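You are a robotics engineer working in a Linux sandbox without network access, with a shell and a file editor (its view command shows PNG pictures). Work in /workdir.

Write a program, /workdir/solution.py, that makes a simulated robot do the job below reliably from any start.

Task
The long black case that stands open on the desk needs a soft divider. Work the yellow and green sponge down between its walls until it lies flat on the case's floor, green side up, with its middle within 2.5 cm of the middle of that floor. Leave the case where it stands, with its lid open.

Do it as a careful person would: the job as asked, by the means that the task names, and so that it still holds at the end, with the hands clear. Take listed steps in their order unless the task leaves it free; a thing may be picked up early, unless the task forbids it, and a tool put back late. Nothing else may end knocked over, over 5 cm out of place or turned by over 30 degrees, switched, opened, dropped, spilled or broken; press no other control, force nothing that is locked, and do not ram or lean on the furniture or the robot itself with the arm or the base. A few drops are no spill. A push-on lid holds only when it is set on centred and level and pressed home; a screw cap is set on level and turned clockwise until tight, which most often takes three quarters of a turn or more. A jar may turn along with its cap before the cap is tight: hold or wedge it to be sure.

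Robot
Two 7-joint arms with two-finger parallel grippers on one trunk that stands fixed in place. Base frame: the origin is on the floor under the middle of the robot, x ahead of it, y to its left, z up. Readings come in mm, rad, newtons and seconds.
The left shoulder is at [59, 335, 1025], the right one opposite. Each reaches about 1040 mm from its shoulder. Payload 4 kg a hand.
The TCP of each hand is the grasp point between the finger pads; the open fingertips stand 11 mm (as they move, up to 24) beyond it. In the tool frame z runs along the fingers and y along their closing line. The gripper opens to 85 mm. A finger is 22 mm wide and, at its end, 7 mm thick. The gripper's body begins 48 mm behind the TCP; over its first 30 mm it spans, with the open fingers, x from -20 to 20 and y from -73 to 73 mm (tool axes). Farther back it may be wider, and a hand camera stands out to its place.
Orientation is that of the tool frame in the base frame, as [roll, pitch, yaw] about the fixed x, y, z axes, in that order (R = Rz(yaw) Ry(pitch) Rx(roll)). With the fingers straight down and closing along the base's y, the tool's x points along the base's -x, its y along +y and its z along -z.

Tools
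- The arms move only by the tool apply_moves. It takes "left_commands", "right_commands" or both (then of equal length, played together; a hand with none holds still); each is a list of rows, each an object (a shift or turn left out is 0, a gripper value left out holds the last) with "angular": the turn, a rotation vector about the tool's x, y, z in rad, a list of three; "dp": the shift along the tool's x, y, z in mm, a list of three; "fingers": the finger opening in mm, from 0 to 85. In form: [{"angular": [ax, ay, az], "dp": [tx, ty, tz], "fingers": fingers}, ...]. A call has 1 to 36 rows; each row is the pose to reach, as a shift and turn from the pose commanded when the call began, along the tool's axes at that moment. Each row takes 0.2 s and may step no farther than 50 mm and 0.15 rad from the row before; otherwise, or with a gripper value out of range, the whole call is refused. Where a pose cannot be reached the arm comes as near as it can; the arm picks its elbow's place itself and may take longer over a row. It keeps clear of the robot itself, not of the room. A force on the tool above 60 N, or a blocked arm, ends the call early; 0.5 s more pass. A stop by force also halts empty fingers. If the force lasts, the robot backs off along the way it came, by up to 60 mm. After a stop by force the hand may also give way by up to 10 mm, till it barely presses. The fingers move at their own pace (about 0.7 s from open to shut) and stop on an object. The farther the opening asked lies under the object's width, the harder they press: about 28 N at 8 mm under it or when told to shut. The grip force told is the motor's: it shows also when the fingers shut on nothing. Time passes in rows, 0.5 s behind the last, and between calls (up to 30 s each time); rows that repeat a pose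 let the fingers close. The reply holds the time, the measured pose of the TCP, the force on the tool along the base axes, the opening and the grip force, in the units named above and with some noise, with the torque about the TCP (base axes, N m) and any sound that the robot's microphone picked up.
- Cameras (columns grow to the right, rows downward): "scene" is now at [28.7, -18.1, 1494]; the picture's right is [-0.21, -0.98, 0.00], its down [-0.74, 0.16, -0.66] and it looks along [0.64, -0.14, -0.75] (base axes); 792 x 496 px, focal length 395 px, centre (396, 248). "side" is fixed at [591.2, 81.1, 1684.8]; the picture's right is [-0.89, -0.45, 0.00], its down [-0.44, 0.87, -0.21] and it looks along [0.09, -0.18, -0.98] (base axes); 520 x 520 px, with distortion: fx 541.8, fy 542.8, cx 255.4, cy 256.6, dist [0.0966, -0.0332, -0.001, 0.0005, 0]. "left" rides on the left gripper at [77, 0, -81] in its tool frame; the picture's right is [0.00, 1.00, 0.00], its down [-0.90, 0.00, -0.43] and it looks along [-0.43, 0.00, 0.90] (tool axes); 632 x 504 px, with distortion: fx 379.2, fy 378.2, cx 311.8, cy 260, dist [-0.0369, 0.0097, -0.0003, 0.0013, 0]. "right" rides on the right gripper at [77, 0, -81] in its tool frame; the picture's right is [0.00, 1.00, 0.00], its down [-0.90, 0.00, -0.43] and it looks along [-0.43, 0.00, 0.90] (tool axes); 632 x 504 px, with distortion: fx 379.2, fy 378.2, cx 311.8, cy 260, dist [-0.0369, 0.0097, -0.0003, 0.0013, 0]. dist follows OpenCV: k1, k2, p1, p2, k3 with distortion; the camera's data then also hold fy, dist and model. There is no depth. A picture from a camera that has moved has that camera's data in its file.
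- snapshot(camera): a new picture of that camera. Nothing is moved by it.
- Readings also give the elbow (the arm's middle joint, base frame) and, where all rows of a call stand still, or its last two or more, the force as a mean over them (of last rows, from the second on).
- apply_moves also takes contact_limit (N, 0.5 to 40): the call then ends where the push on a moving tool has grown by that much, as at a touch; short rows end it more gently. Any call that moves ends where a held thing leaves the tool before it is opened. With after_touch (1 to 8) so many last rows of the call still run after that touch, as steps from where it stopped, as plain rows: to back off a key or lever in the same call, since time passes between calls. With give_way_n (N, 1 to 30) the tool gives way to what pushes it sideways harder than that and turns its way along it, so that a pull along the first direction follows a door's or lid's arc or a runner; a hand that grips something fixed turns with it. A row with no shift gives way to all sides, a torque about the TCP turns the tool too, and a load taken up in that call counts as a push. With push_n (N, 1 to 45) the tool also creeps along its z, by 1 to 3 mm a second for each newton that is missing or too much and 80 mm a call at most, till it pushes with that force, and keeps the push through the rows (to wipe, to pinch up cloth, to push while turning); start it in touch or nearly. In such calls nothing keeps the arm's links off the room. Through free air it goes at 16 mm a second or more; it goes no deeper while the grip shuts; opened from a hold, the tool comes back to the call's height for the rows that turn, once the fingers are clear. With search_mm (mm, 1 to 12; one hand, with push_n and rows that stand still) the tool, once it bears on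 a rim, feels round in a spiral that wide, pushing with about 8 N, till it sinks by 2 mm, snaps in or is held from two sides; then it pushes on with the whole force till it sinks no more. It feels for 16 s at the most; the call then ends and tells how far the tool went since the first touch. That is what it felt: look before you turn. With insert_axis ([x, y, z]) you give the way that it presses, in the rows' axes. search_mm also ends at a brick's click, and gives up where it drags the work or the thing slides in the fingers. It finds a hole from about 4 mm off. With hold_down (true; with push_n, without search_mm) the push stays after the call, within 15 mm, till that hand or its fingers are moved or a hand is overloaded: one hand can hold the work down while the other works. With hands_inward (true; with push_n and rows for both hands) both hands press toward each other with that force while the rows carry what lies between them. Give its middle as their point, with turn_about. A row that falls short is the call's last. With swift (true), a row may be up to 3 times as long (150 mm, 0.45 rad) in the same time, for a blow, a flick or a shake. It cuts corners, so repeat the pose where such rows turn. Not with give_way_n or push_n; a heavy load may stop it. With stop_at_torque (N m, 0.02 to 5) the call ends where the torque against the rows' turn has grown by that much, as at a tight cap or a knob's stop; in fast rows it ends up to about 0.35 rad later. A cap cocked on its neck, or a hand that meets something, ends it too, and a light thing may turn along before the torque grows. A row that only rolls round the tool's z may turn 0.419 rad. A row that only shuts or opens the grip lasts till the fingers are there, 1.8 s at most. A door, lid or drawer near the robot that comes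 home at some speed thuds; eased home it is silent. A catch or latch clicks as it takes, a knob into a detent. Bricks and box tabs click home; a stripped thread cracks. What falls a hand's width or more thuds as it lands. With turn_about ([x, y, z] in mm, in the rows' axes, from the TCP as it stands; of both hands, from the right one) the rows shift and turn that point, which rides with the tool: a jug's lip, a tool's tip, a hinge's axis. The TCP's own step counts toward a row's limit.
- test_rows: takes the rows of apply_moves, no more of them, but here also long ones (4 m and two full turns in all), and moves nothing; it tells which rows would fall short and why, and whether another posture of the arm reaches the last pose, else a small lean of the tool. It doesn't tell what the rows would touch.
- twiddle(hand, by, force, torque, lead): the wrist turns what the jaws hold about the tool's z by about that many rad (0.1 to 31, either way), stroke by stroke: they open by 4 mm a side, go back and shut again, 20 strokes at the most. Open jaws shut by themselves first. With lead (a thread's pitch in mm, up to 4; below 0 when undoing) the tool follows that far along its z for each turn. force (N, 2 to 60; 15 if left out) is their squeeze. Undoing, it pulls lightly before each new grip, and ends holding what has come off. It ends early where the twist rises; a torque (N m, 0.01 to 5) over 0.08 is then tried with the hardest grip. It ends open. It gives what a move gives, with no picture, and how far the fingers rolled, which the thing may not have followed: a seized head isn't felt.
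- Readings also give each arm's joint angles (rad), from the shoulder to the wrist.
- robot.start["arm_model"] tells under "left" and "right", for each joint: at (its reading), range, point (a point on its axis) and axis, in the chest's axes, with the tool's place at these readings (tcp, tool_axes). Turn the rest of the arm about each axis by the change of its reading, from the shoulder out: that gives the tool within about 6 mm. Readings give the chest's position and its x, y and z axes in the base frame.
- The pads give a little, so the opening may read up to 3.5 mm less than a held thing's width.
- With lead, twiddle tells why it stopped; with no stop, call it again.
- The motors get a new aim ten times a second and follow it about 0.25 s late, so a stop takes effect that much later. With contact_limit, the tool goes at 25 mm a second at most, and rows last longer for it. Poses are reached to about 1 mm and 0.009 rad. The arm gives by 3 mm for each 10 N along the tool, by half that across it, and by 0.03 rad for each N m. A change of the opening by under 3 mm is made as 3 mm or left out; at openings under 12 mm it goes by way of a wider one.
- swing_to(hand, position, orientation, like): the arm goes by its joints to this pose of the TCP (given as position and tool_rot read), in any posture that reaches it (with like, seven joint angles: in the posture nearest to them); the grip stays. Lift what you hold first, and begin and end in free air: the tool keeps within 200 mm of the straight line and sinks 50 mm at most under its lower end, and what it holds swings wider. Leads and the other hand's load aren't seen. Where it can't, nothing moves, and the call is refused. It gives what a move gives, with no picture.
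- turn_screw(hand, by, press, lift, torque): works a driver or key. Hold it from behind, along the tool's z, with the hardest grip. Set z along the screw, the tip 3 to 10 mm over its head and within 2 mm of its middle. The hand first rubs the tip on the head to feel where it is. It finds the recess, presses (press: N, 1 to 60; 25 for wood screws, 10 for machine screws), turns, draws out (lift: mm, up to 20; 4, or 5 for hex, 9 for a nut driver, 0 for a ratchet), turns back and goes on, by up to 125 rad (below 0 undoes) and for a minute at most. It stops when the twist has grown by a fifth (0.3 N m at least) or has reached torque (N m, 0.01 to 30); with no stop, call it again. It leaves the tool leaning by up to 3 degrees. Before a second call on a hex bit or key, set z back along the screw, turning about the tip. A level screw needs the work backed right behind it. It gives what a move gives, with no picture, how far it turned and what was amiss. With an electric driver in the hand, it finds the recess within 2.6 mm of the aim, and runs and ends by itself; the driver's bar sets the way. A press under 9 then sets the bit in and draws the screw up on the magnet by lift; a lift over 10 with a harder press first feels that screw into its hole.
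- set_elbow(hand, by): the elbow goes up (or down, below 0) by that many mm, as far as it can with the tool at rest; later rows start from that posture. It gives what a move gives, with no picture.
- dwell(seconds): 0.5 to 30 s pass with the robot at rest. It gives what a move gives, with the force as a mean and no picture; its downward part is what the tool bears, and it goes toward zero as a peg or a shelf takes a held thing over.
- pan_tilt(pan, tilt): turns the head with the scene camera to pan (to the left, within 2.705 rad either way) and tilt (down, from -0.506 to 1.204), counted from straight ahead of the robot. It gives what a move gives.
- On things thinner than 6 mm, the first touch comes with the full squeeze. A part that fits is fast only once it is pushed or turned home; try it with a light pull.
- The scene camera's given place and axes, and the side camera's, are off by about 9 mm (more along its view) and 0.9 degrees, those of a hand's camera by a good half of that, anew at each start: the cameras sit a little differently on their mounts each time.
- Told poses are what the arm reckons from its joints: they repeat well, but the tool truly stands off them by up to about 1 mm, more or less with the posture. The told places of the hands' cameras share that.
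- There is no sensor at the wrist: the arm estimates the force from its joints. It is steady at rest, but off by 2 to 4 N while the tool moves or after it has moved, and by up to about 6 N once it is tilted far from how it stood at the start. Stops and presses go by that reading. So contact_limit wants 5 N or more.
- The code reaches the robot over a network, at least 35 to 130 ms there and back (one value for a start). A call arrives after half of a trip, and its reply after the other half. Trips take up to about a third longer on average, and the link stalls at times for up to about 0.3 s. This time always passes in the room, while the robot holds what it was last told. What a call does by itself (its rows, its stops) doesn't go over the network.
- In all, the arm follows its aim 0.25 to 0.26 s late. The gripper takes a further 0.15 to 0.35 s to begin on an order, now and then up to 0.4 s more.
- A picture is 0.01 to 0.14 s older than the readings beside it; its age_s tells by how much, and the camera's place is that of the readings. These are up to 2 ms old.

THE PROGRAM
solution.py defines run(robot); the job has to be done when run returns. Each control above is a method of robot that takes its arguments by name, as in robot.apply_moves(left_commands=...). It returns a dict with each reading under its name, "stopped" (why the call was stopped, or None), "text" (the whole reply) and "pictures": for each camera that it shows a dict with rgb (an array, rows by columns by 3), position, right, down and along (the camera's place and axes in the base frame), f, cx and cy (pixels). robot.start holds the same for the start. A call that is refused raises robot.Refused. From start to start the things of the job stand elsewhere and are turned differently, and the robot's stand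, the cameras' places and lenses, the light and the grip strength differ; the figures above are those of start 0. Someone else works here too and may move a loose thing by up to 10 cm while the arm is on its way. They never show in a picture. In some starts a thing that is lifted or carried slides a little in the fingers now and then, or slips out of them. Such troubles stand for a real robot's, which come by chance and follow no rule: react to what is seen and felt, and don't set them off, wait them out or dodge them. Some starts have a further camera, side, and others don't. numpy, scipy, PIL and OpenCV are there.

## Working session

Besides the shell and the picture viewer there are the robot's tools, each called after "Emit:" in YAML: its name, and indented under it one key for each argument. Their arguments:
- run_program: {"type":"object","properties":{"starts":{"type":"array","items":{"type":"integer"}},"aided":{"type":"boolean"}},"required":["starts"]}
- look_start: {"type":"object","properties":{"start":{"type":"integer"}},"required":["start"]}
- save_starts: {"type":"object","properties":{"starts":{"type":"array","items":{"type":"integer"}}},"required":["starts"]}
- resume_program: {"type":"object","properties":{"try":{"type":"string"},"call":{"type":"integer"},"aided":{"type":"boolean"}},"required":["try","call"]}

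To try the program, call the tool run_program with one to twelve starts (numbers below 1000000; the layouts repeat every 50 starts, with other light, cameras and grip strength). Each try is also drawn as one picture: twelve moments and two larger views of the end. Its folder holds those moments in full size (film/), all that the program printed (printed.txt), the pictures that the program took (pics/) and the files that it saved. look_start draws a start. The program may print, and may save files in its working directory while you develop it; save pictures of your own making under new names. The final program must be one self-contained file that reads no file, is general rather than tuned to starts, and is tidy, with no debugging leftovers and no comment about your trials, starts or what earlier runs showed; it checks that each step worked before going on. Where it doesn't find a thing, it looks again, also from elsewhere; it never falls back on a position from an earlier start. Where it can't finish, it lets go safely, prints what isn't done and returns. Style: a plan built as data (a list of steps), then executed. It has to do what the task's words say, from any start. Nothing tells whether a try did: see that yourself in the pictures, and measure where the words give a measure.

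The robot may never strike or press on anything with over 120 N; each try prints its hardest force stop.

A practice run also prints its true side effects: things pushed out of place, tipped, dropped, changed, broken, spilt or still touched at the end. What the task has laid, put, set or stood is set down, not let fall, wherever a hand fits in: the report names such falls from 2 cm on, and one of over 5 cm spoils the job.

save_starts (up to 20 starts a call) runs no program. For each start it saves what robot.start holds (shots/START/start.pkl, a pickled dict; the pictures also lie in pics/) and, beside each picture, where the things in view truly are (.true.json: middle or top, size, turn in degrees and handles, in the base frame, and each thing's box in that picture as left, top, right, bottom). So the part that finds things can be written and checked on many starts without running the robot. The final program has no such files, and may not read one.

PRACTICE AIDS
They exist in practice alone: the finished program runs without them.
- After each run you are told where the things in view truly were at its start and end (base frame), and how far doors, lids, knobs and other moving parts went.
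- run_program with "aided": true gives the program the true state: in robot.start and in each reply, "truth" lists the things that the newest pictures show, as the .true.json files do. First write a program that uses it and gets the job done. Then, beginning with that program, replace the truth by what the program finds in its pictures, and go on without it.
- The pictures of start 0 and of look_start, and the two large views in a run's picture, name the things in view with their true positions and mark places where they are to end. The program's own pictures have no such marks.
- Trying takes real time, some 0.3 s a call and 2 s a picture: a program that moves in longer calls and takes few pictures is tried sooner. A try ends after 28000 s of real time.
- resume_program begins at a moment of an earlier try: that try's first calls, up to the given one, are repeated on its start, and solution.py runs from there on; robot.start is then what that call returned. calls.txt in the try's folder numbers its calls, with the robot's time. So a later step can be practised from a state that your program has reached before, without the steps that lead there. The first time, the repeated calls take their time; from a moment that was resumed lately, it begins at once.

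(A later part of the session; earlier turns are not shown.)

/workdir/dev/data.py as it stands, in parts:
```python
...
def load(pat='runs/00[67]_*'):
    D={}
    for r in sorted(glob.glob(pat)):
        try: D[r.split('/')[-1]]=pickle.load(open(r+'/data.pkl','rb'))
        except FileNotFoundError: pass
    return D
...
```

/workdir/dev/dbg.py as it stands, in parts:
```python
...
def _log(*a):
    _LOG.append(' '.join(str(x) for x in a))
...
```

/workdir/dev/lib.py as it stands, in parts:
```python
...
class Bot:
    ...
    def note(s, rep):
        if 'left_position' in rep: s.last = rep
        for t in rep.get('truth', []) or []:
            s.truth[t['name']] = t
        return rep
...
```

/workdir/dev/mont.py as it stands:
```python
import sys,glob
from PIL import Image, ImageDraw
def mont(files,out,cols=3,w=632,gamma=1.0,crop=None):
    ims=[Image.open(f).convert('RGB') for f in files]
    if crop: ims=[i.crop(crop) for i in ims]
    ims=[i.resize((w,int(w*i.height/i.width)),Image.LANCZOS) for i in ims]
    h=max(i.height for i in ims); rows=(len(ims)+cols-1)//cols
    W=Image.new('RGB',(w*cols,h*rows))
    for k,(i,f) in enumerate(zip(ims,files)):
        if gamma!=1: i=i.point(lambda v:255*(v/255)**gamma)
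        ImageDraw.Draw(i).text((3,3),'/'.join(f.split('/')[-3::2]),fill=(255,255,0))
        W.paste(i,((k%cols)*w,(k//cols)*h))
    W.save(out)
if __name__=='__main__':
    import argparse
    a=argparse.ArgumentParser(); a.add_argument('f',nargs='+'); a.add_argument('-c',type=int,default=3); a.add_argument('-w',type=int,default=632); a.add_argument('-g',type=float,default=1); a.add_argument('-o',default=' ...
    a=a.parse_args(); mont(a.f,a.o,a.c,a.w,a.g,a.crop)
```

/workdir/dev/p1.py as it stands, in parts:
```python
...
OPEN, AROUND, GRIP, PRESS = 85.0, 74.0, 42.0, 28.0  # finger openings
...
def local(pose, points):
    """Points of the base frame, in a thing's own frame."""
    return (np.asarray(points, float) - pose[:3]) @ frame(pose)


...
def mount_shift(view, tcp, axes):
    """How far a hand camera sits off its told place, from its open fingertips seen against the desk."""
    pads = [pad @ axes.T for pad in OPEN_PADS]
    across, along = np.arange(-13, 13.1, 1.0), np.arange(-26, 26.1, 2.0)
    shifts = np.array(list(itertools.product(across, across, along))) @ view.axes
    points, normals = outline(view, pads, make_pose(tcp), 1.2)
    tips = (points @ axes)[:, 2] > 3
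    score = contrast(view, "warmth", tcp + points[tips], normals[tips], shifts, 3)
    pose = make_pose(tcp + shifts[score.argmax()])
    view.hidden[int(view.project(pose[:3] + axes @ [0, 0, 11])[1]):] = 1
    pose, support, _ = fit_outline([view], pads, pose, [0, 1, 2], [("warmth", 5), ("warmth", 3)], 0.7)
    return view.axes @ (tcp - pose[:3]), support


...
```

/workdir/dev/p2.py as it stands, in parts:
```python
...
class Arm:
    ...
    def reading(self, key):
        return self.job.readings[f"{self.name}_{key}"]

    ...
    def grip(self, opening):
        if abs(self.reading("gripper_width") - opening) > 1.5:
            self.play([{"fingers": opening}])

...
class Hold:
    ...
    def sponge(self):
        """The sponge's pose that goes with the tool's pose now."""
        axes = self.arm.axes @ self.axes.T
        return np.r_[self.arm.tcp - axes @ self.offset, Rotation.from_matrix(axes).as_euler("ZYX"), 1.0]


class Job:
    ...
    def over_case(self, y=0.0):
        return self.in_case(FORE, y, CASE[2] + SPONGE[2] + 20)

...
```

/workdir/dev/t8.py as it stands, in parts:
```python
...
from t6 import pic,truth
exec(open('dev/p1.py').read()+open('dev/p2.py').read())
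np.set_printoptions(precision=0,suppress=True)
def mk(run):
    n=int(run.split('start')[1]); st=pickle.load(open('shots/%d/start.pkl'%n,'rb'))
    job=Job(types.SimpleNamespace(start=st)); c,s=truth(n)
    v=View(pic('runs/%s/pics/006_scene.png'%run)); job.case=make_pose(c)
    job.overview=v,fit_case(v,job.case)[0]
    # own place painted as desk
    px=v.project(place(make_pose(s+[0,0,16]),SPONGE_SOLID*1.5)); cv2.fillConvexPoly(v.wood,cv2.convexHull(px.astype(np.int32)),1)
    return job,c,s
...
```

```bash
cd /workdir; sed -n '1,/^bring/p' runs/014_start77716/log.txt; L=($(ls runs/014_start77716/pics/*_left.png)); R=($(ls runs/014_start77716/pics/*_right.png)); python dev/mont.py ${L[1]} ${L[2]} ${L[-1]} ${R[1]} ${R[2]} ${R[-1]} -c 3 -w 600
```

```text
ready t=0
survey t=15
    fit_case [ 766.  -108.1  750.    -0.3    0.     0.    96. ] 0.97 948
measure t=16
    mount_shift [-5.4 -1.1 -9.5] 0.60
    mount_shift [-3.  -0.  -4.1] 0.64
    mount_shift [-3.1 -0.  -3.8] 0.78
    mount_shift [-3.   0.  -3.9] 0.80
    mount_shift [-3.   0.2 -3.8] 0.78
    mount_shift [-3.   0.  -3.9] 0.80
    fit_case [ 750.6 -101.   749.2   -0.4    0.     0.    96. ] 0.97 783
    fit_sponge [739.9 117.2 781.2  -0.5   0.    0.   96. ] 1.00 308
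take t=40
    mount_shift [-2.1  2.5 12.8] 0.41
    mount_shift [ 1.8 -0.3  6.1] 0.66
    mount_shift [ 0.9 -0.5  4.6] 0.69
    mount_shift [1.3 0.  4.7] 0.68
    mount_shift [ 1.3 -0.3  4.5] 0.67
    mount_shift [ 1.2 -0.2  4.7] 0.67
    fit_case [ 751.5 -100.7  751.4   -0.7    0.     0.    96. ] 0.98 585
    fit_sponge [740.1 117.6 781.2  -0.9   0.    0.   96. ] 0.97 308
    fit_sponge [740.1 117.3 781.2  -0.9   0.    0.   96. ] 0.88 212
    fit_sponge [740.8 117.2 799.7  -0.7  -0.1  -0.3  96. ] 0.80 102
    check_hold [ 1.2 -0.1 -2.2  0.3  0.   0.   0. ]
    hold left 25 [-5.1  0.   0. ] 5.5
bring t=75
```

View /tmp/m.png

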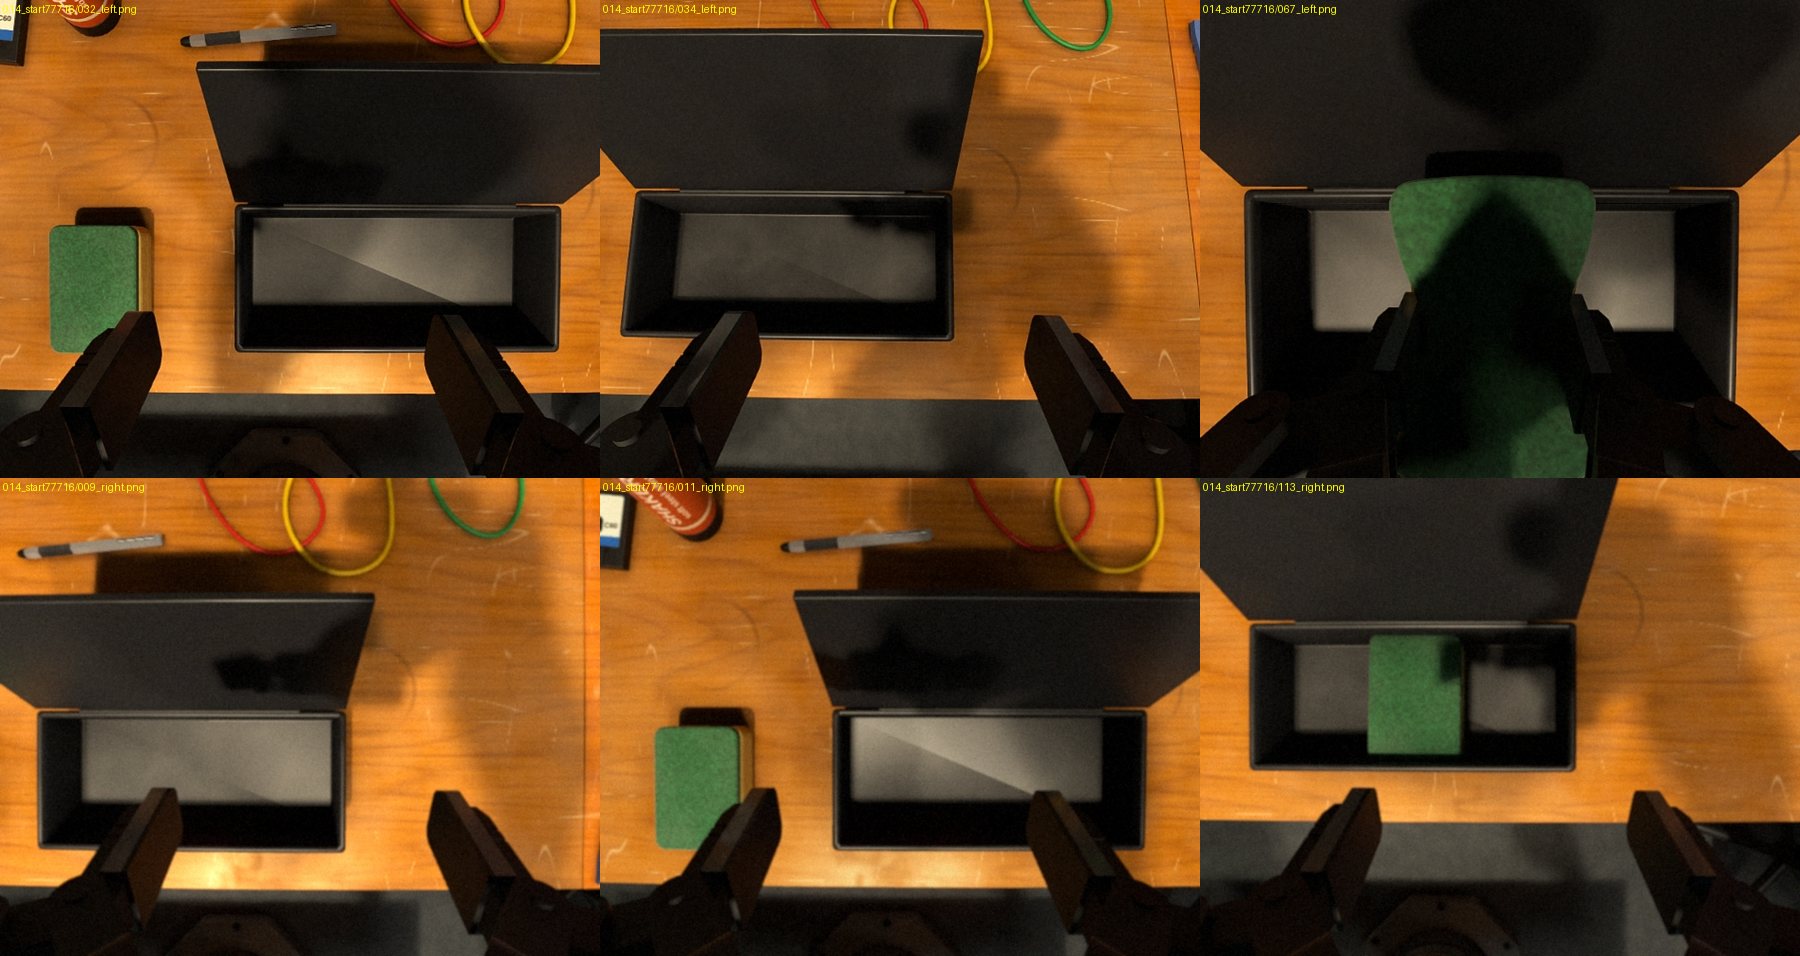

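```bash
cd /workdir; python - <<'EOF'
p1=open('dev/p1.py').read()
a='[("warmth", 5), ("warmth", 3)], 0.7)'
assert a in p1
p1=p1.replace(a,'[("warmth", 5), ("warmth", 4)], 0.7, 2.5)')
open('dev/p1.py','w').write(p1)
import pickle
F={}
for n,f in zip([0,2,3,5,7,9,11,13,19,10,1,14],['lift','lined','y125','y100','y60','y25','y0','belief','y110','y70','y15','y140']):
    st=pickle.load(open('shots/%d/start.pkl'%n,'rb')); F[round(st['left_position'][0]+st['left_position'][1])]=f
print(len(F))
open('dev/fault.py','w').write('''
# ---- fault injection
_FAULTS = %r
_state = {'done': False}
_carry = carry
def _drop(job):
    _state['done'] = True
    arm = job.hold.arm
    arm.grip(72); arm.grip(GRIP); _log('    DROPPED at', job.hold.sponge() * _U, arm.reading('grasp_force'))
def _fault(job):
    st = job.robot.start
    return None if _state['done'] else _FAULTS.get(round(st['left_position'][0] + st['left_position'][1]))
def carry(job, poses):
    f = _fault(job)
    if f and f[0] == 'y' and len(poses) == 1 and abs(local(job.case, poses[0][:3])[1]) < 1:
        _carry(job, [job.over_case(float(f[1:]))]); _drop(job)
    _carry(job, poses)
    if f == 'lift' or (f == 'lined' and len(poses) == 3): _drop(job)
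_take = dict(PLAN)['take']
def _take2(job):
    if _fault(job) == 'belief':
        _state['done'] = True; job.sponge = job.sponge + [25, 20, 0, 0, 0, 0, 0]
    return _take(job)
PLAN = [(n, _take2 if n == 'take' else f) for n, f in PLAN]
'''%F)
EOF
cat dev/p1.py dev/p2.py dev/dbg.py dev/fault.py > solution.py; python -c "import solution"
```

```text
12
```

Emit:
run_program:
  starts: [0,2,3,5,7,9,11,13,19,10,1,14]
  aided: true

```text
start 0: the program ran to its end; ended at 197 s after 131 calls; force stops 0; side effects: none; picture: runs/015_start0/film.png
truly, at the start (base frame, mm): sponge middle [848.0, 89.0, 766.0]; microphone case inside top [800.0, -100.0, 755.0], turned -90.0 degrees; microphone case middle [800.0, -100.0, 776.0], turned -90.0 degrees
truly, at the end (base frame, mm): sponge middle [798.0, -99.0, 771.0]; microphone case inside top [798.0, -100.0, 755.0], turned -90.0 degrees
truly, parts that move: microphone case lid turns from 0 (shut) to 115 (open) degrees: 115 at the start, 115 to 115 on the way, 115 at the end; tape stop key slides from 0 (shut) to 4 (open) mm: -0 at the start, -0 to -0 on the way, -0 at the end
bring: the sponge sits badly in the hand
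bring: the right hand fell short of its aim
The sponge lies flat across the case, 2 mm from the middle of its floor.

start 2: the program ran to its end; ended at 149 s after 97 calls; force stops 0; side effects: none; picture: runs/015_start2/film.png
truly, at the start (base frame, mm): sponge middle [768.0, 81.0, 766.0]; microphone case inside top [800.0, -150.0, 755.0], turned -90.0 degrees; microphone case middle [800.0, -150.0, 776.0], turned -90.0 degrees; microphone case lid middle [875.0, -150.0, 848.0], turned to 115.0 degrees (shut 0.0, open 115.0)
truly, at the end (base frame, mm): sponge middle [798.0, -150.0, 771.0]; microphone case inside top [798.0, -150.0, 755.0], turned -90.0 degrees; microphone case middle [798.0, -150.0, 776.0], turned -90.0 degrees; microphone case lid middle [873.0, -150.0, 848.0], turned to 115.0 degrees (shut 0.0, open 115.0)
truly, parts that move: microphone case lid turns from 0 (shut) to 115 (open) degrees: 115 at the start, 115 to 115 on the way, 115 at the end; tape stop key slides from 0 (shut) to 4 (open) mm: -0 at the start, -0 to -0 on the way, -0 at the end; tape play key slides from 0 (shut) to 4 (open) mm: -0 at the start, -0 to -0 on the way, -0 at the end; tape rewind key slides from 0 (shut) to 4 (open) mm: -0 at the start, -0 to -0 on the way, -0 at the end
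bring: the sponge is not in the hand
The sponge lies flat across the case, 2 mm from the middle of its floor.

start 3: the program ran to its end; ended at 83 s after 52 calls; force stops 0; side effects: sponge tipped; sponge was dropped, not set down; sponge was let fall 5 cm into its place; picture: runs/015_start3/film.png
truly, at the start (base frame, mm): sponge middle [763.0, 197.0, 766.0]; microphone case inside top [800.0, -50.0, 755.0], turned -90.0 degrees; microphone case middle [800.0, -50.0, 776.0], turned -90.0 degrees; microphone case lid middle [875.0, -50.0, 848.0], turned to 115.0 degrees (shut 0.0, open 115.0)
truly, at the end (base frame, mm): sponge middle [787.0, 158.0, 766.0]; microphone case inside top [800.0, -50.0, 755.0], turned -90.0 degrees
truly, parts that move: microphone case lid turns from 0 (shut) to 115 (open) degrees: 115 at the start, 115 to 115 on the way, 115 at the end; tape stop key slides from 0 (shut) to 4 (open) mm: -0 at the start, -0 to -0 on the way, -0 at the end; tape play key slides from 0 (shut) to 4 (open) mm: -0 at the start, -0 to -0 on the way, -0 at the end
wedge: the sponge is not in the hand
survey: the sponge is nowhere to be seen
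Not done: the sponge is not known to lie flat in the middle of the case, with the hands clear.

start 5: the program ran to its end; ended at 305 s after 197 calls; force stops 0; side effects: sponge was let fall 2 cm into its place; picture: runs/015_start5/film.png
truly, at the start (base frame, mm): sponge middle [779.0, 96.0, 766.0]; microphone case inside top [750.0, -100.0, 755.0], turned -90.0 degrees; microphone case middle [750.0, -100.0, 776.0], turned -90.0 degrees; microphone case lid middle [825.0, -100.0, 848.0], turned to 115.0 degrees (shut 0.0, open 115.0)
truly, at the end (base frame, mm): sponge middle [745.0, -41.0, 794.0]; microphone case inside top [750.0, -100.0, 755.0], turned -90.0 degrees; microphone case middle [750.0, -100.0, 776.0], turned -90.0 degrees; microphone case lid middle [825.0, -100.0, 848.0], turned to 115.0 degrees (shut 0.0, open 115.0)
truly, parts that move: microphone case lid turns from 0 (shut) to 115 (open) degrees: 115 at the start, 115 to 115 on the way, 115 at the end; tape stop key slides from 0 (shut) to 4 (open) mm: -0 at the start, -0 to -0 on the way, -0 at the end; tape play key slides from 0 (shut) to 4 (open) mm: -0 at the start, -0 to -0 on the way, -0 at the end; tape rewind key slides from 0 (shut) to 4 (open) mm: -0 at the start, -0 to -0 on the way, -0 at the end; cassette lid turns from 0 (shut) to 100 (open) degrees: -0 at the start, -0 to -0 on the way, -0 at the end; first bay spring contact slides from 0 (shut) to 3 (open) mm: -0 at the start, -0 to -0 on the way, -0 at the end; second bay spring contact slides from 0 (shut) to 3 (open) mm: -0 at the start, -0 to -0 on the way, -0 at the end
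wedge: the sponge is not in the hand
take: the sponge has moved
measure: the sponge is not where it was seen
measure: the sponge is not where it was seen
take: the sponge has moved
take: the sponge has moved
measure: the sponge is not where it was seen
measure: the sponge is not where it was seen
take: the sponge has moved
Not done: the sponge is not known to lie flat in the middle of the case, with the hands clear.

start 7: the program ran to its end; ended at 325 s after 237 calls; force stops 0; side effects: sponge was let fall 4 cm into its place; picture: runs/015_start7/film.png
truly, at the start (base frame, mm): sponge middle [738.0, 208.0, 766.0]; microphone case inside top [750.0, -50.0, 755.0], turned -90.0 degrees; microphone case middle [750.0, -50.0, 776.0], turned -90.0 degrees; microphone case lid middle [825.0, -50.0, 848.0], turned to 115.0 degrees (shut 0.0, open 115.0)
truly, at the end (base frame, mm): sponge middle [746.0, 13.0, 794.0]; microphone case inside top [749.0, -48.0, 755.0], turned -90.0 degrees; microfibre cloth middle [820.0, -549.0, 753.0], its own corners [[655.0, -380.0, 753.0], [653.0, -703.0, 754.0], [976.0, -712.0, 753.0], [978.0, -389.0, 755.0]], 100% lying open
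truly, parts that move: microphone case lid turns from 0 (shut) to 115 (open) degrees: 115 at the start, 115 to 115 on the way, 115 at the end; tape stop key slides from 0 (shut) to 4 (open) mm: -0 at the start, -0 to -0 on the way, -0 at the end; tape play key slides from 0 (shut) to 4 (open) mm: -0 at the start, -0 to -0 on the way, -0 at the end
wedge: the sponge is not in the hand
take: the sponge has moved
take: the sponge has moved
take: the sponge has moved
take: the sponge has moved
take: the sponge has moved
take: the sponge has moved
take: the sponge has moved
take: the sponge has moved
Not done: the sponge is not known to lie flat in the middle of the case, with the hands clear.

start 9: the program ran to its end; ended at 156 s after 105 calls; force stops 0; side effects: none; picture: runs/015_start9/film.png
truly, at the start (base frame, mm): sponge middle [728.0, 130.0, 766.0]; microphone case inside top [750.0, -50.0, 755.0], turned -90.0 degrees; microphone case middle [750.0, -50.0, 776.0], turned -90.0 degrees; microphone case lid middle [825.0, -50.0, 848.0], turned to 115.0 degrees (shut 0.0, open 115.0)
truly, at the end (base frame, mm): sponge middle [748.0, -49.0, 771.0]; microphone case inside top [748.0, -50.0, 755.0], turned -90.0 degrees; microfibre cloth middle [820.0, -549.0, 753.0], its own corners [[655.0, -380.0, 753.0], [653.0, -703.0, 754.0], [976.0, -712.0, 753.0], [978.0, -389.0, 755.0]], 100% lying open
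truly, parts that move: microphone case lid turns from 0 (shut) to 115 (open) degrees: 115 at the start, 115 to 115 on the way, 115 at the end; tape stop key slides from 0 (shut) to 4 (open) mm: -0 at the start, -0 to -0 on the way, -0 at the end; headphone level knob turns from 0 (shut) to 270 (open) degrees: 0 at the start, 0 to 0 on the way, 0 at the end
wedge: the sponge is not in the hand
The sponge lies flat across the case, 3 mm from the middle of its floor.

start 11: the program ran to its end; ended at 139 s after 98 calls; force stops 0; side effects: none; picture: runs/015_start11/film.png
truly, at the start (base frame, mm): sponge middle [814.0, 180.0, 766.0]; microphone case inside top [800.0, -50.0, 755.0], turned -90.0 degrees; microphone case middle [800.0, -50.0, 776.0], turned -90.0 degrees; microphone case lid middle [875.0, -50.0, 848.0], turned to 115.0 degrees (shut 0.0, open 115.0)
truly, at the end (base frame, mm): sponge middle [805.0, -48.0, 771.0]; microphone case inside top [805.0, -50.0, 755.0], turned -90.0 degrees
truly, parts that move: microphone case lid turns from 0 (shut) to 115 (open) degrees: 115 at the start, 115 to 115 on the way, 115 at the end; tape stop key slides from 0 (shut) to 4 (open) mm: -0 at the start, -0 to -0 on the way, -0 at the end; tape play key slides from 0 (shut) to 4 (open) mm: -0 at the start, -0 to -0 on the way, -0 at the end; tape rewind key slides from 0 (shut) to 4 (open) mm: -0 at the start, -0 to -0 on the way, -0 at the end
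wedge: the sponge sits badly in the hand
The sponge lies flat across the case, 4 mm from the middle of its floor.

start 13: the program ran to its end; ended at 156 s after 94 calls; force stops 0; side effects: none; picture: runs/015_start13/film.png
truly, at the start (base frame, mm): sponge middle [758.0, 142.0, 766.0]; microphone case inside top [800.0, -50.0, 755.0], turned -90.0 degrees
truly, at the end (base frame, mm): sponge middle [798.0, -50.0, 771.0]; microphone case inside top [798.0, -50.0, 755.0], turned -90.0 degrees
truly, parts that move: microphone case lid turns from 0 (shut) to 115 (open) degrees: 115 at the start, 115 to 115 on the way, 115 at the end; tape stop key slides from 0 (shut) to 4 (open) mm: -0 at the start, -0 to -0 on the way, -0 at the end
take: the sponge has moved
The sponge lies flat across the case, 3 mm from the middle of its floor.

start 19: the program ran to its end; ended at 360 s after 246 calls; force stops 0; side effects: none; picture: runs/015_start19/film.png
truly, at the start (base frame, mm): sponge middle [765.0, 123.0, 766.0]; microphone case inside top [800.0, -100.0, 755.0], turned -90.0 degrees; microphone case middle [800.0, -100.0, 776.0], turned -90.0 degrees; microphone case lid middle [875.0, -100.0, 848.0], turned to 115.0 degrees (shut 0.0, open 115.0)
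truly, at the end (base frame, mm): sponge middle [795.0, -34.0, 794.0]; microphone case inside top [800.0, -100.0, 755.0], turned -90.0 degrees
truly, parts that move: microphone case lid turns from 0 (shut) to 115 (open) degrees: 115 at the start, 115 to 115 on the way, 115 at the end; tape stop key slides from 0 (shut) to 4 (open) mm: -0 at the start, -0 to -0 on the way, -0 at the end
wedge: the sponge is not in the hand
take: the sponge has moved
take: the sponge has moved
take: the sponge has moved
take: the sponge has moved
take: the sponge has moved
take: the sponge has moved
take: the sponge has moved
take: the sponge has moved
Not done: the sponge is not known to lie flat in the middle of the case, with the hands clear.

start 10: the program ran to its end; ended at 171 s after 121 calls; force stops 0; side effects: none; picture: runs/015_start10/film.png
truly, at the start (base frame, mm): sponge middle [860.0, 54.0, 766.0]; microphone case inside top [850.0, -150.0, 755.0], turned -90.0 degrees
truly, at the end (base frame, mm): sponge middle [847.0, -154.0, 771.0]; microphone case inside top [847.0, -154.0, 755.0], turned -90.0 degrees
truly, parts that move: microphone case lid turns from 0 (shut) to 115 (open) degrees: 115 at the start, 115 to 115 on the way, 115 at the end; headphone level knob turns from 0 (shut) to 270 (open) degrees: 0 at the start, 0 to 0 on the way, 0 at the end; desktop rack power switch turns from -12 (shut) to 12 (open) degrees: 12 at the start, 12 to 12 on the way, 12 at the end; tape stop key slides from 0 (shut) to 4 (open) mm: -0 at the start, -0 to -0 on the way, -0 at the end
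wedge: the sponge is not in the hand
The sponge lies flat across the case, 2 mm from the middle of its floor.

start 1: the program ran to its end; ended at 222 s after 150 calls; force stops 0; side effects: none; picture: runs/015_start1/film.png
truly, at the start (base frame, mm): sponge middle [802.0, 162.0, 766.0]; microphone case inside top [850.0, -100.0, 755.0], turned -90.0 degrees
truly, at the end (base frame, mm): sponge middle [855.0, -84.0, 771.0]; microphone case inside top [854.0, -100.0, 755.0], turned -91.0 degrees
truly, parts that move: microphone case lid turns from 0 (shut) to 115 (open) degrees: 115 at the start, 115 to 115 on the way, 115 at the end; tape stop key slides from 0 (shut) to 4 (open) mm: -0 at the start, -0 to -0 on the way, -0 at the end; tape play key slides from 0 (shut) to 4 (open) mm: -0 at the start, -0 to -0 on the way, -0 at the end; top grey drawer unit drawer slides from 0 (shut) to 455 (open) mm: 0 at the start, 0 to 0 on the way, 0 at the end; tape rewind key slides from 0 (shut) to 4 (open) mm: -0 at the start, -0 to -0 on the way, -0 at the end
wedge: the sponge is not in the hand
The sponge lies flat across the case, 17 mm from the middle of its floor.

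start 14: the program ran to its end; ended at 110 s after 71 calls; force stops 0; side effects: sponge tipped; picture: runs/015_start14/film.png
truly, at the start (base frame, mm): sponge middle [770.0, 91.0, 766.0]; microphone case inside top [750.0, -100.0, 755.0], turned -90.0 degrees; microphone case middle [750.0, -100.0, 776.0], turned -90.0 degrees; microphone case lid middle [825.0, -100.0, 848.0], turned to 115.0 degrees (shut 0.0, open 115.0)
truly, at the end (base frame, mm): sponge middle [746.0, 58.0, 783.0]; microphone case inside top [750.0, -100.0, 755.0], turned -90.0 degrees; microphone case middle [750.0, -100.0, 776.0], turned -90.0 degrees; microphone case lid middle [825.0, -100.0, 848.0], turned to 115.0 degrees (shut 0.0, open 115.0)
truly, parts that move: microphone case lid turns from 0 (shut) to 115 (open) degrees: 115 at the start, 115 to 115 on the way, 115 at the end; tape stop key slides from 0 (shut) to 4 (open) mm: -0 at the start, -0 to -0 on the way, -0 at the end
wedge: the sponge is not in the hand
take: the sponge has moved
survey: the sponge is nowhere to be seen
Not done: the sponge is not known to lie flat in the middle of the case, with the hands clear.
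```

```bash
cd /workdir; for s in 5 7 19 0 1; do echo == $s; grep -v TRUE.case runs/015_start$s/log.txt | sed -n '/DROPPED/,$p' | grep -v mount_shift | head -24 | cut -c1-110; done; python - <<'EOF'
import sys,glob; sys.path.insert(0,'dev')
from mont import mont
fs=[]
for s in (3,5,7,19,14):
    P=sorted(glob.glob('runs/015_start%d/pics/*.png'%s)); sc=[i for i,p in enumerate(P) if 'scene' in p and '000_' not in p]
    k=sc[2]; fs+=[P[k]]+P[k+1:k+5][-3:]
mont(fs,'/tmp/m.png',4,470,0.8)
EOF
```

```text
== 5
    DROPPED at [747.   -0.8 854.3   0.2   0.   -0.2  96. ] 1.2
    hold left 25 [-5.1  0.   0. ] 0.0
    TRUE sponge [745.0, -41.0, 794.0] 833.0
wedge t=53
    fit_sponge [ 747.1 -101.4  854.     0.2    0.    -0.2   96. ] 0.00 94
!! Setback('the sponge is not in the hand')
    hold left 25 [-5.1  0.   0. ] 0.0
    TRUE sponge [745.0, -41.0, 794.0] 833.0
survey t=56
    fit_case [777.5 -98.1 750.2   0.    0.    0.   96. ] 0.97 948
    TRUE sponge [745.0, -41.0, 794.0] 833.0
measure t=71
    fit_case [749.3 -99.  749.1   0.2   0.    0.   96. ] 0.89 738
    fit_sponge [744.5 -42.1 781.1   0.8   0.    0.   96. ] 0.72 308
    fit_sponge [752.9 -40.4 806.9  -2.3  35.   -1.5  95.7] 1.00 582
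    TRUE sponge [745.0, -41.0, 794.0] 833.0
take t=85
    fit_sponge [753.7 -40.9 806.9  -2.1  35.   -1.5  95.7] 0.79 312
    fit_sponge [752.3 -40.9 806.9  -2.   35.   -1.5  95.7] 0.41 226
!! Setback('the sponge has moved')
    TRUE sponge [745.0, -41.0, 794.0] 833.0
survey t=93
    fit_case [779.4 -98.2 749.1   0.    0.    0.   96. ] 0.97 948
    TRUE sponge [745.0, -41.0, 794.0] 833.0
== 7
    DROPPED at [746.4  10.8 853.    0.5  -0.2  -0.1  96. ] 0.1
    hold left 25 [-5.1  0.   0. ] 0.1
    TRUE sponge [746.0, 11.0, 794.0] 832.0
wedge t=54
    fit_sponge [746.2 -49.1 853.4  -0.    0.   -0.1  96. ] 0.00 92
!! Setback('the sponge is not in the hand')
    hold left 25 [-5.1  0.   0. ] 0.1
    TRUE sponge [746.0, 11.0, 794.0] 832.0
survey t=57
    fit_case [758.1 -32.6 748.9   0.7   0.    0.   96. ] 0.95 948
    TRUE sponge [746.0, 11.0, 794.0] 832.0
measure t=70
    fit_case [749.3 -49.  748.9   0.2   0.    0.   96. ] 0.88 567
    fit_sponge [745.1   9.  780.9   3.9   0.    0.   96. ] 0.73 308
    fit_sponge [754.6  11.3 805.6   0.5  35.6   1.   97.1] 1.00 604
    TRUE sponge [746.0, 11.0, 794.0] 832.0
take t=79
    fit_sponge [754.5  11.1 805.6   0.7  35.6   1.   97.1] 0.62 308
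    fit_sponge [754.   10.6 805.6   0.4  35.6   1.   97.1] 0.19 210
!! Setback('the sponge has moved')
    TRUE sponge [746.0, 11.0, 794.0] 832.0
survey t=87
    fit_case [757.9 -32.2 748.9   0.8   0.    0.   96. ] 0.95 948
    TRUE sponge [746.0, 11.0, 794.0] 832.0
== 19
    DROPPED at [796.7   8.5 856.    0.8   0.2   0.   96. ] 1.3
    hold right 30 [-6.  0.  0.] 0.1
    TRUE sponge [795.0, -34.0, 794.0] 834.0
wedge t=55
    fit_sponge [ 797.2 -102.1  854.2    0.8    0.1    0.    96. ] 0.00 98
!! Setback('the sponge is not in the hand')
    hold right 30 [-6.  0.  0.] 0.1
    TRUE sponge [795.0, -34.0, 794.0] 834.0
survey t=58
    fit_case [799.5 -96.2 751.4   0.8   0.    0.   96. ] 0.74 948
    TRUE sponge [795.0, -34.0, 794.0] 834.0
measure t=71
    fit_case [ 800.3 -101.9  751.5    0.8    0.     0.    96. ] 0.87 549
    fit_sponge [795.2 -39.6 783.5  -1.5   0.    0.   96. ] 0.68 308
    fit_sponge [804.1 -36.7 807.9  -6.8  35.6  -2.7  96. ] 0.97 586
    TRUE sponge [795.0, -34.0, 794.0] 834.0
take t=84
    fit_sponge [803.3 -35.7 807.9  -6.5  35.6  -2.7  96. ] 0.78 316
    fit_sponge [803.8 -35.2 807.9  -7.   35.6  -2.7  96. ] 0.42 228
!! Setback('the sponge has moved')
    TRUE sponge [795.0, -34.0, 794.0] 834.0
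survey t=92
    fit_case [799.4 -96.2 751.5   0.8   0.    0.   96. ] 0.75 948
    TRUE sponge [795.0, -34.0, 794.0] 834.0
== 0
    DROPPED at [848.3  89.4 801.8  -0.5  -0.   -0.3  96. ] 2.0
    fit_sponge [846.7  89.8 790.4  -1.3  -0.   -0.3  96. ] 1.00 90
    check_hold [ -1.6   0.3 -11.4  -0.9   0.    0.    0. ]
    hold left 33 [-6.5  0.   0. ] 2.0
    TRUE sponge [849.0, 89.0, 766.0] 783.0
bring t=46
    fit_sponge [794.7  89.8 824.3  -0.9   0.3   0.1  96. ] 1.00 82
!! Setback('the sponge sits badly in the hand')
    hold left 33 [-6.5  0.   0. ] 1.1
    TRUE sponge [796.0, 89.0, 811.0] 838.0
survey t=53
    fit_case [810.9 -96.6 749.3  -0.1   0.    0.   96. ] 0.96 948
    TRUE sponge [776.0, 87.0, 766.0] 782.0
measure t=57
    fit_case [802.4 -98.7 751.6  -0.8   0.    0.   96. ] 0.91 558
    fit_sponge [778.7  89.  783.6   6.6   0.    0.   96. ] 1.00 308
    TRUE sponge [776.0, 87.0, 766.0] 782.0
take t=73
    fit_sponge [777.9  87.6 783.6   6.6   0.    0.   96. ] 1.00 308
    fit_sponge [777.2  87.  783.6   6.6   0.    0.   96. ] 1.00 220
    fit_sponge [779.1  87.3 798.    6.2  -0.    0.1  96. ] 0.92 102
    check_hold [ 1.6  0.1 -5.2 -0.1  0.   0.   0. ]
    hold right 26 [-5.3  0.   0. ] 4.9
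    TRUE sponge [778.0, 87.0, 778.0] 796.0
== 1
    DROPPED at [846.7 -84.  854.3   0.2   0.1   0.2  96. ] 0.0
    hold left 44 [-8.3  0.   0. ] 0.0
    TRUE sponge [846.0, -84.0, 794.0] 832.0
wedge t=55
    fit_sponge [846.4 -97.7 853.9   0.3  -0.   -0.3  96. ] 0.00 94
!! Setback('the sponge is not in the hand')
    hold left 44 [-8.3  0.   0. ] 0.0
    TRUE sponge [846.0, -84.0, 794.0] 832.0
survey t=58
    fit_case [861.  -89.5 750.1  -1.    0.    0.   96. ] 0.95 948
    TRUE sponge [846.0, -84.0, 794.0] 832.0
measure t=73
    fit_case [849.2 -99.5 750.   -0.1   0.    0.   96. ] 0.87 831
    fit_sponge [844.1 -85.7 782.    3.5   0.    0.   96. ] 0.69 308
    fit_sponge [854.1 -83.3 807.3   0.3  34.6  -0.8  95.9] 1.00 598
    TRUE sponge [846.0, -84.0, 794.0] 832.0
take t=87
    TRUE sponge [846.0, -84.0, 794.0] 832.0
press t=87
    fit_case [848.8 -99.6 749.9  -0.    0.    0.   96. ] 0.89 612
    fit_sponge [854.1 -83.3 806.6   0.2  34.5  -0.4  96.3] 0.91 632
    fit_case [849.6 -99.7 749.9  -0.1   0.    0.   96. ] 0.90 459
    fit_case [854.8 -99.8 749.9  -0.7   0.    0.   96. ] 0.54 495
    fit_case [853.7 -99.9 749.9  -0.8   0.    0.   96. ] 0.99 453
```

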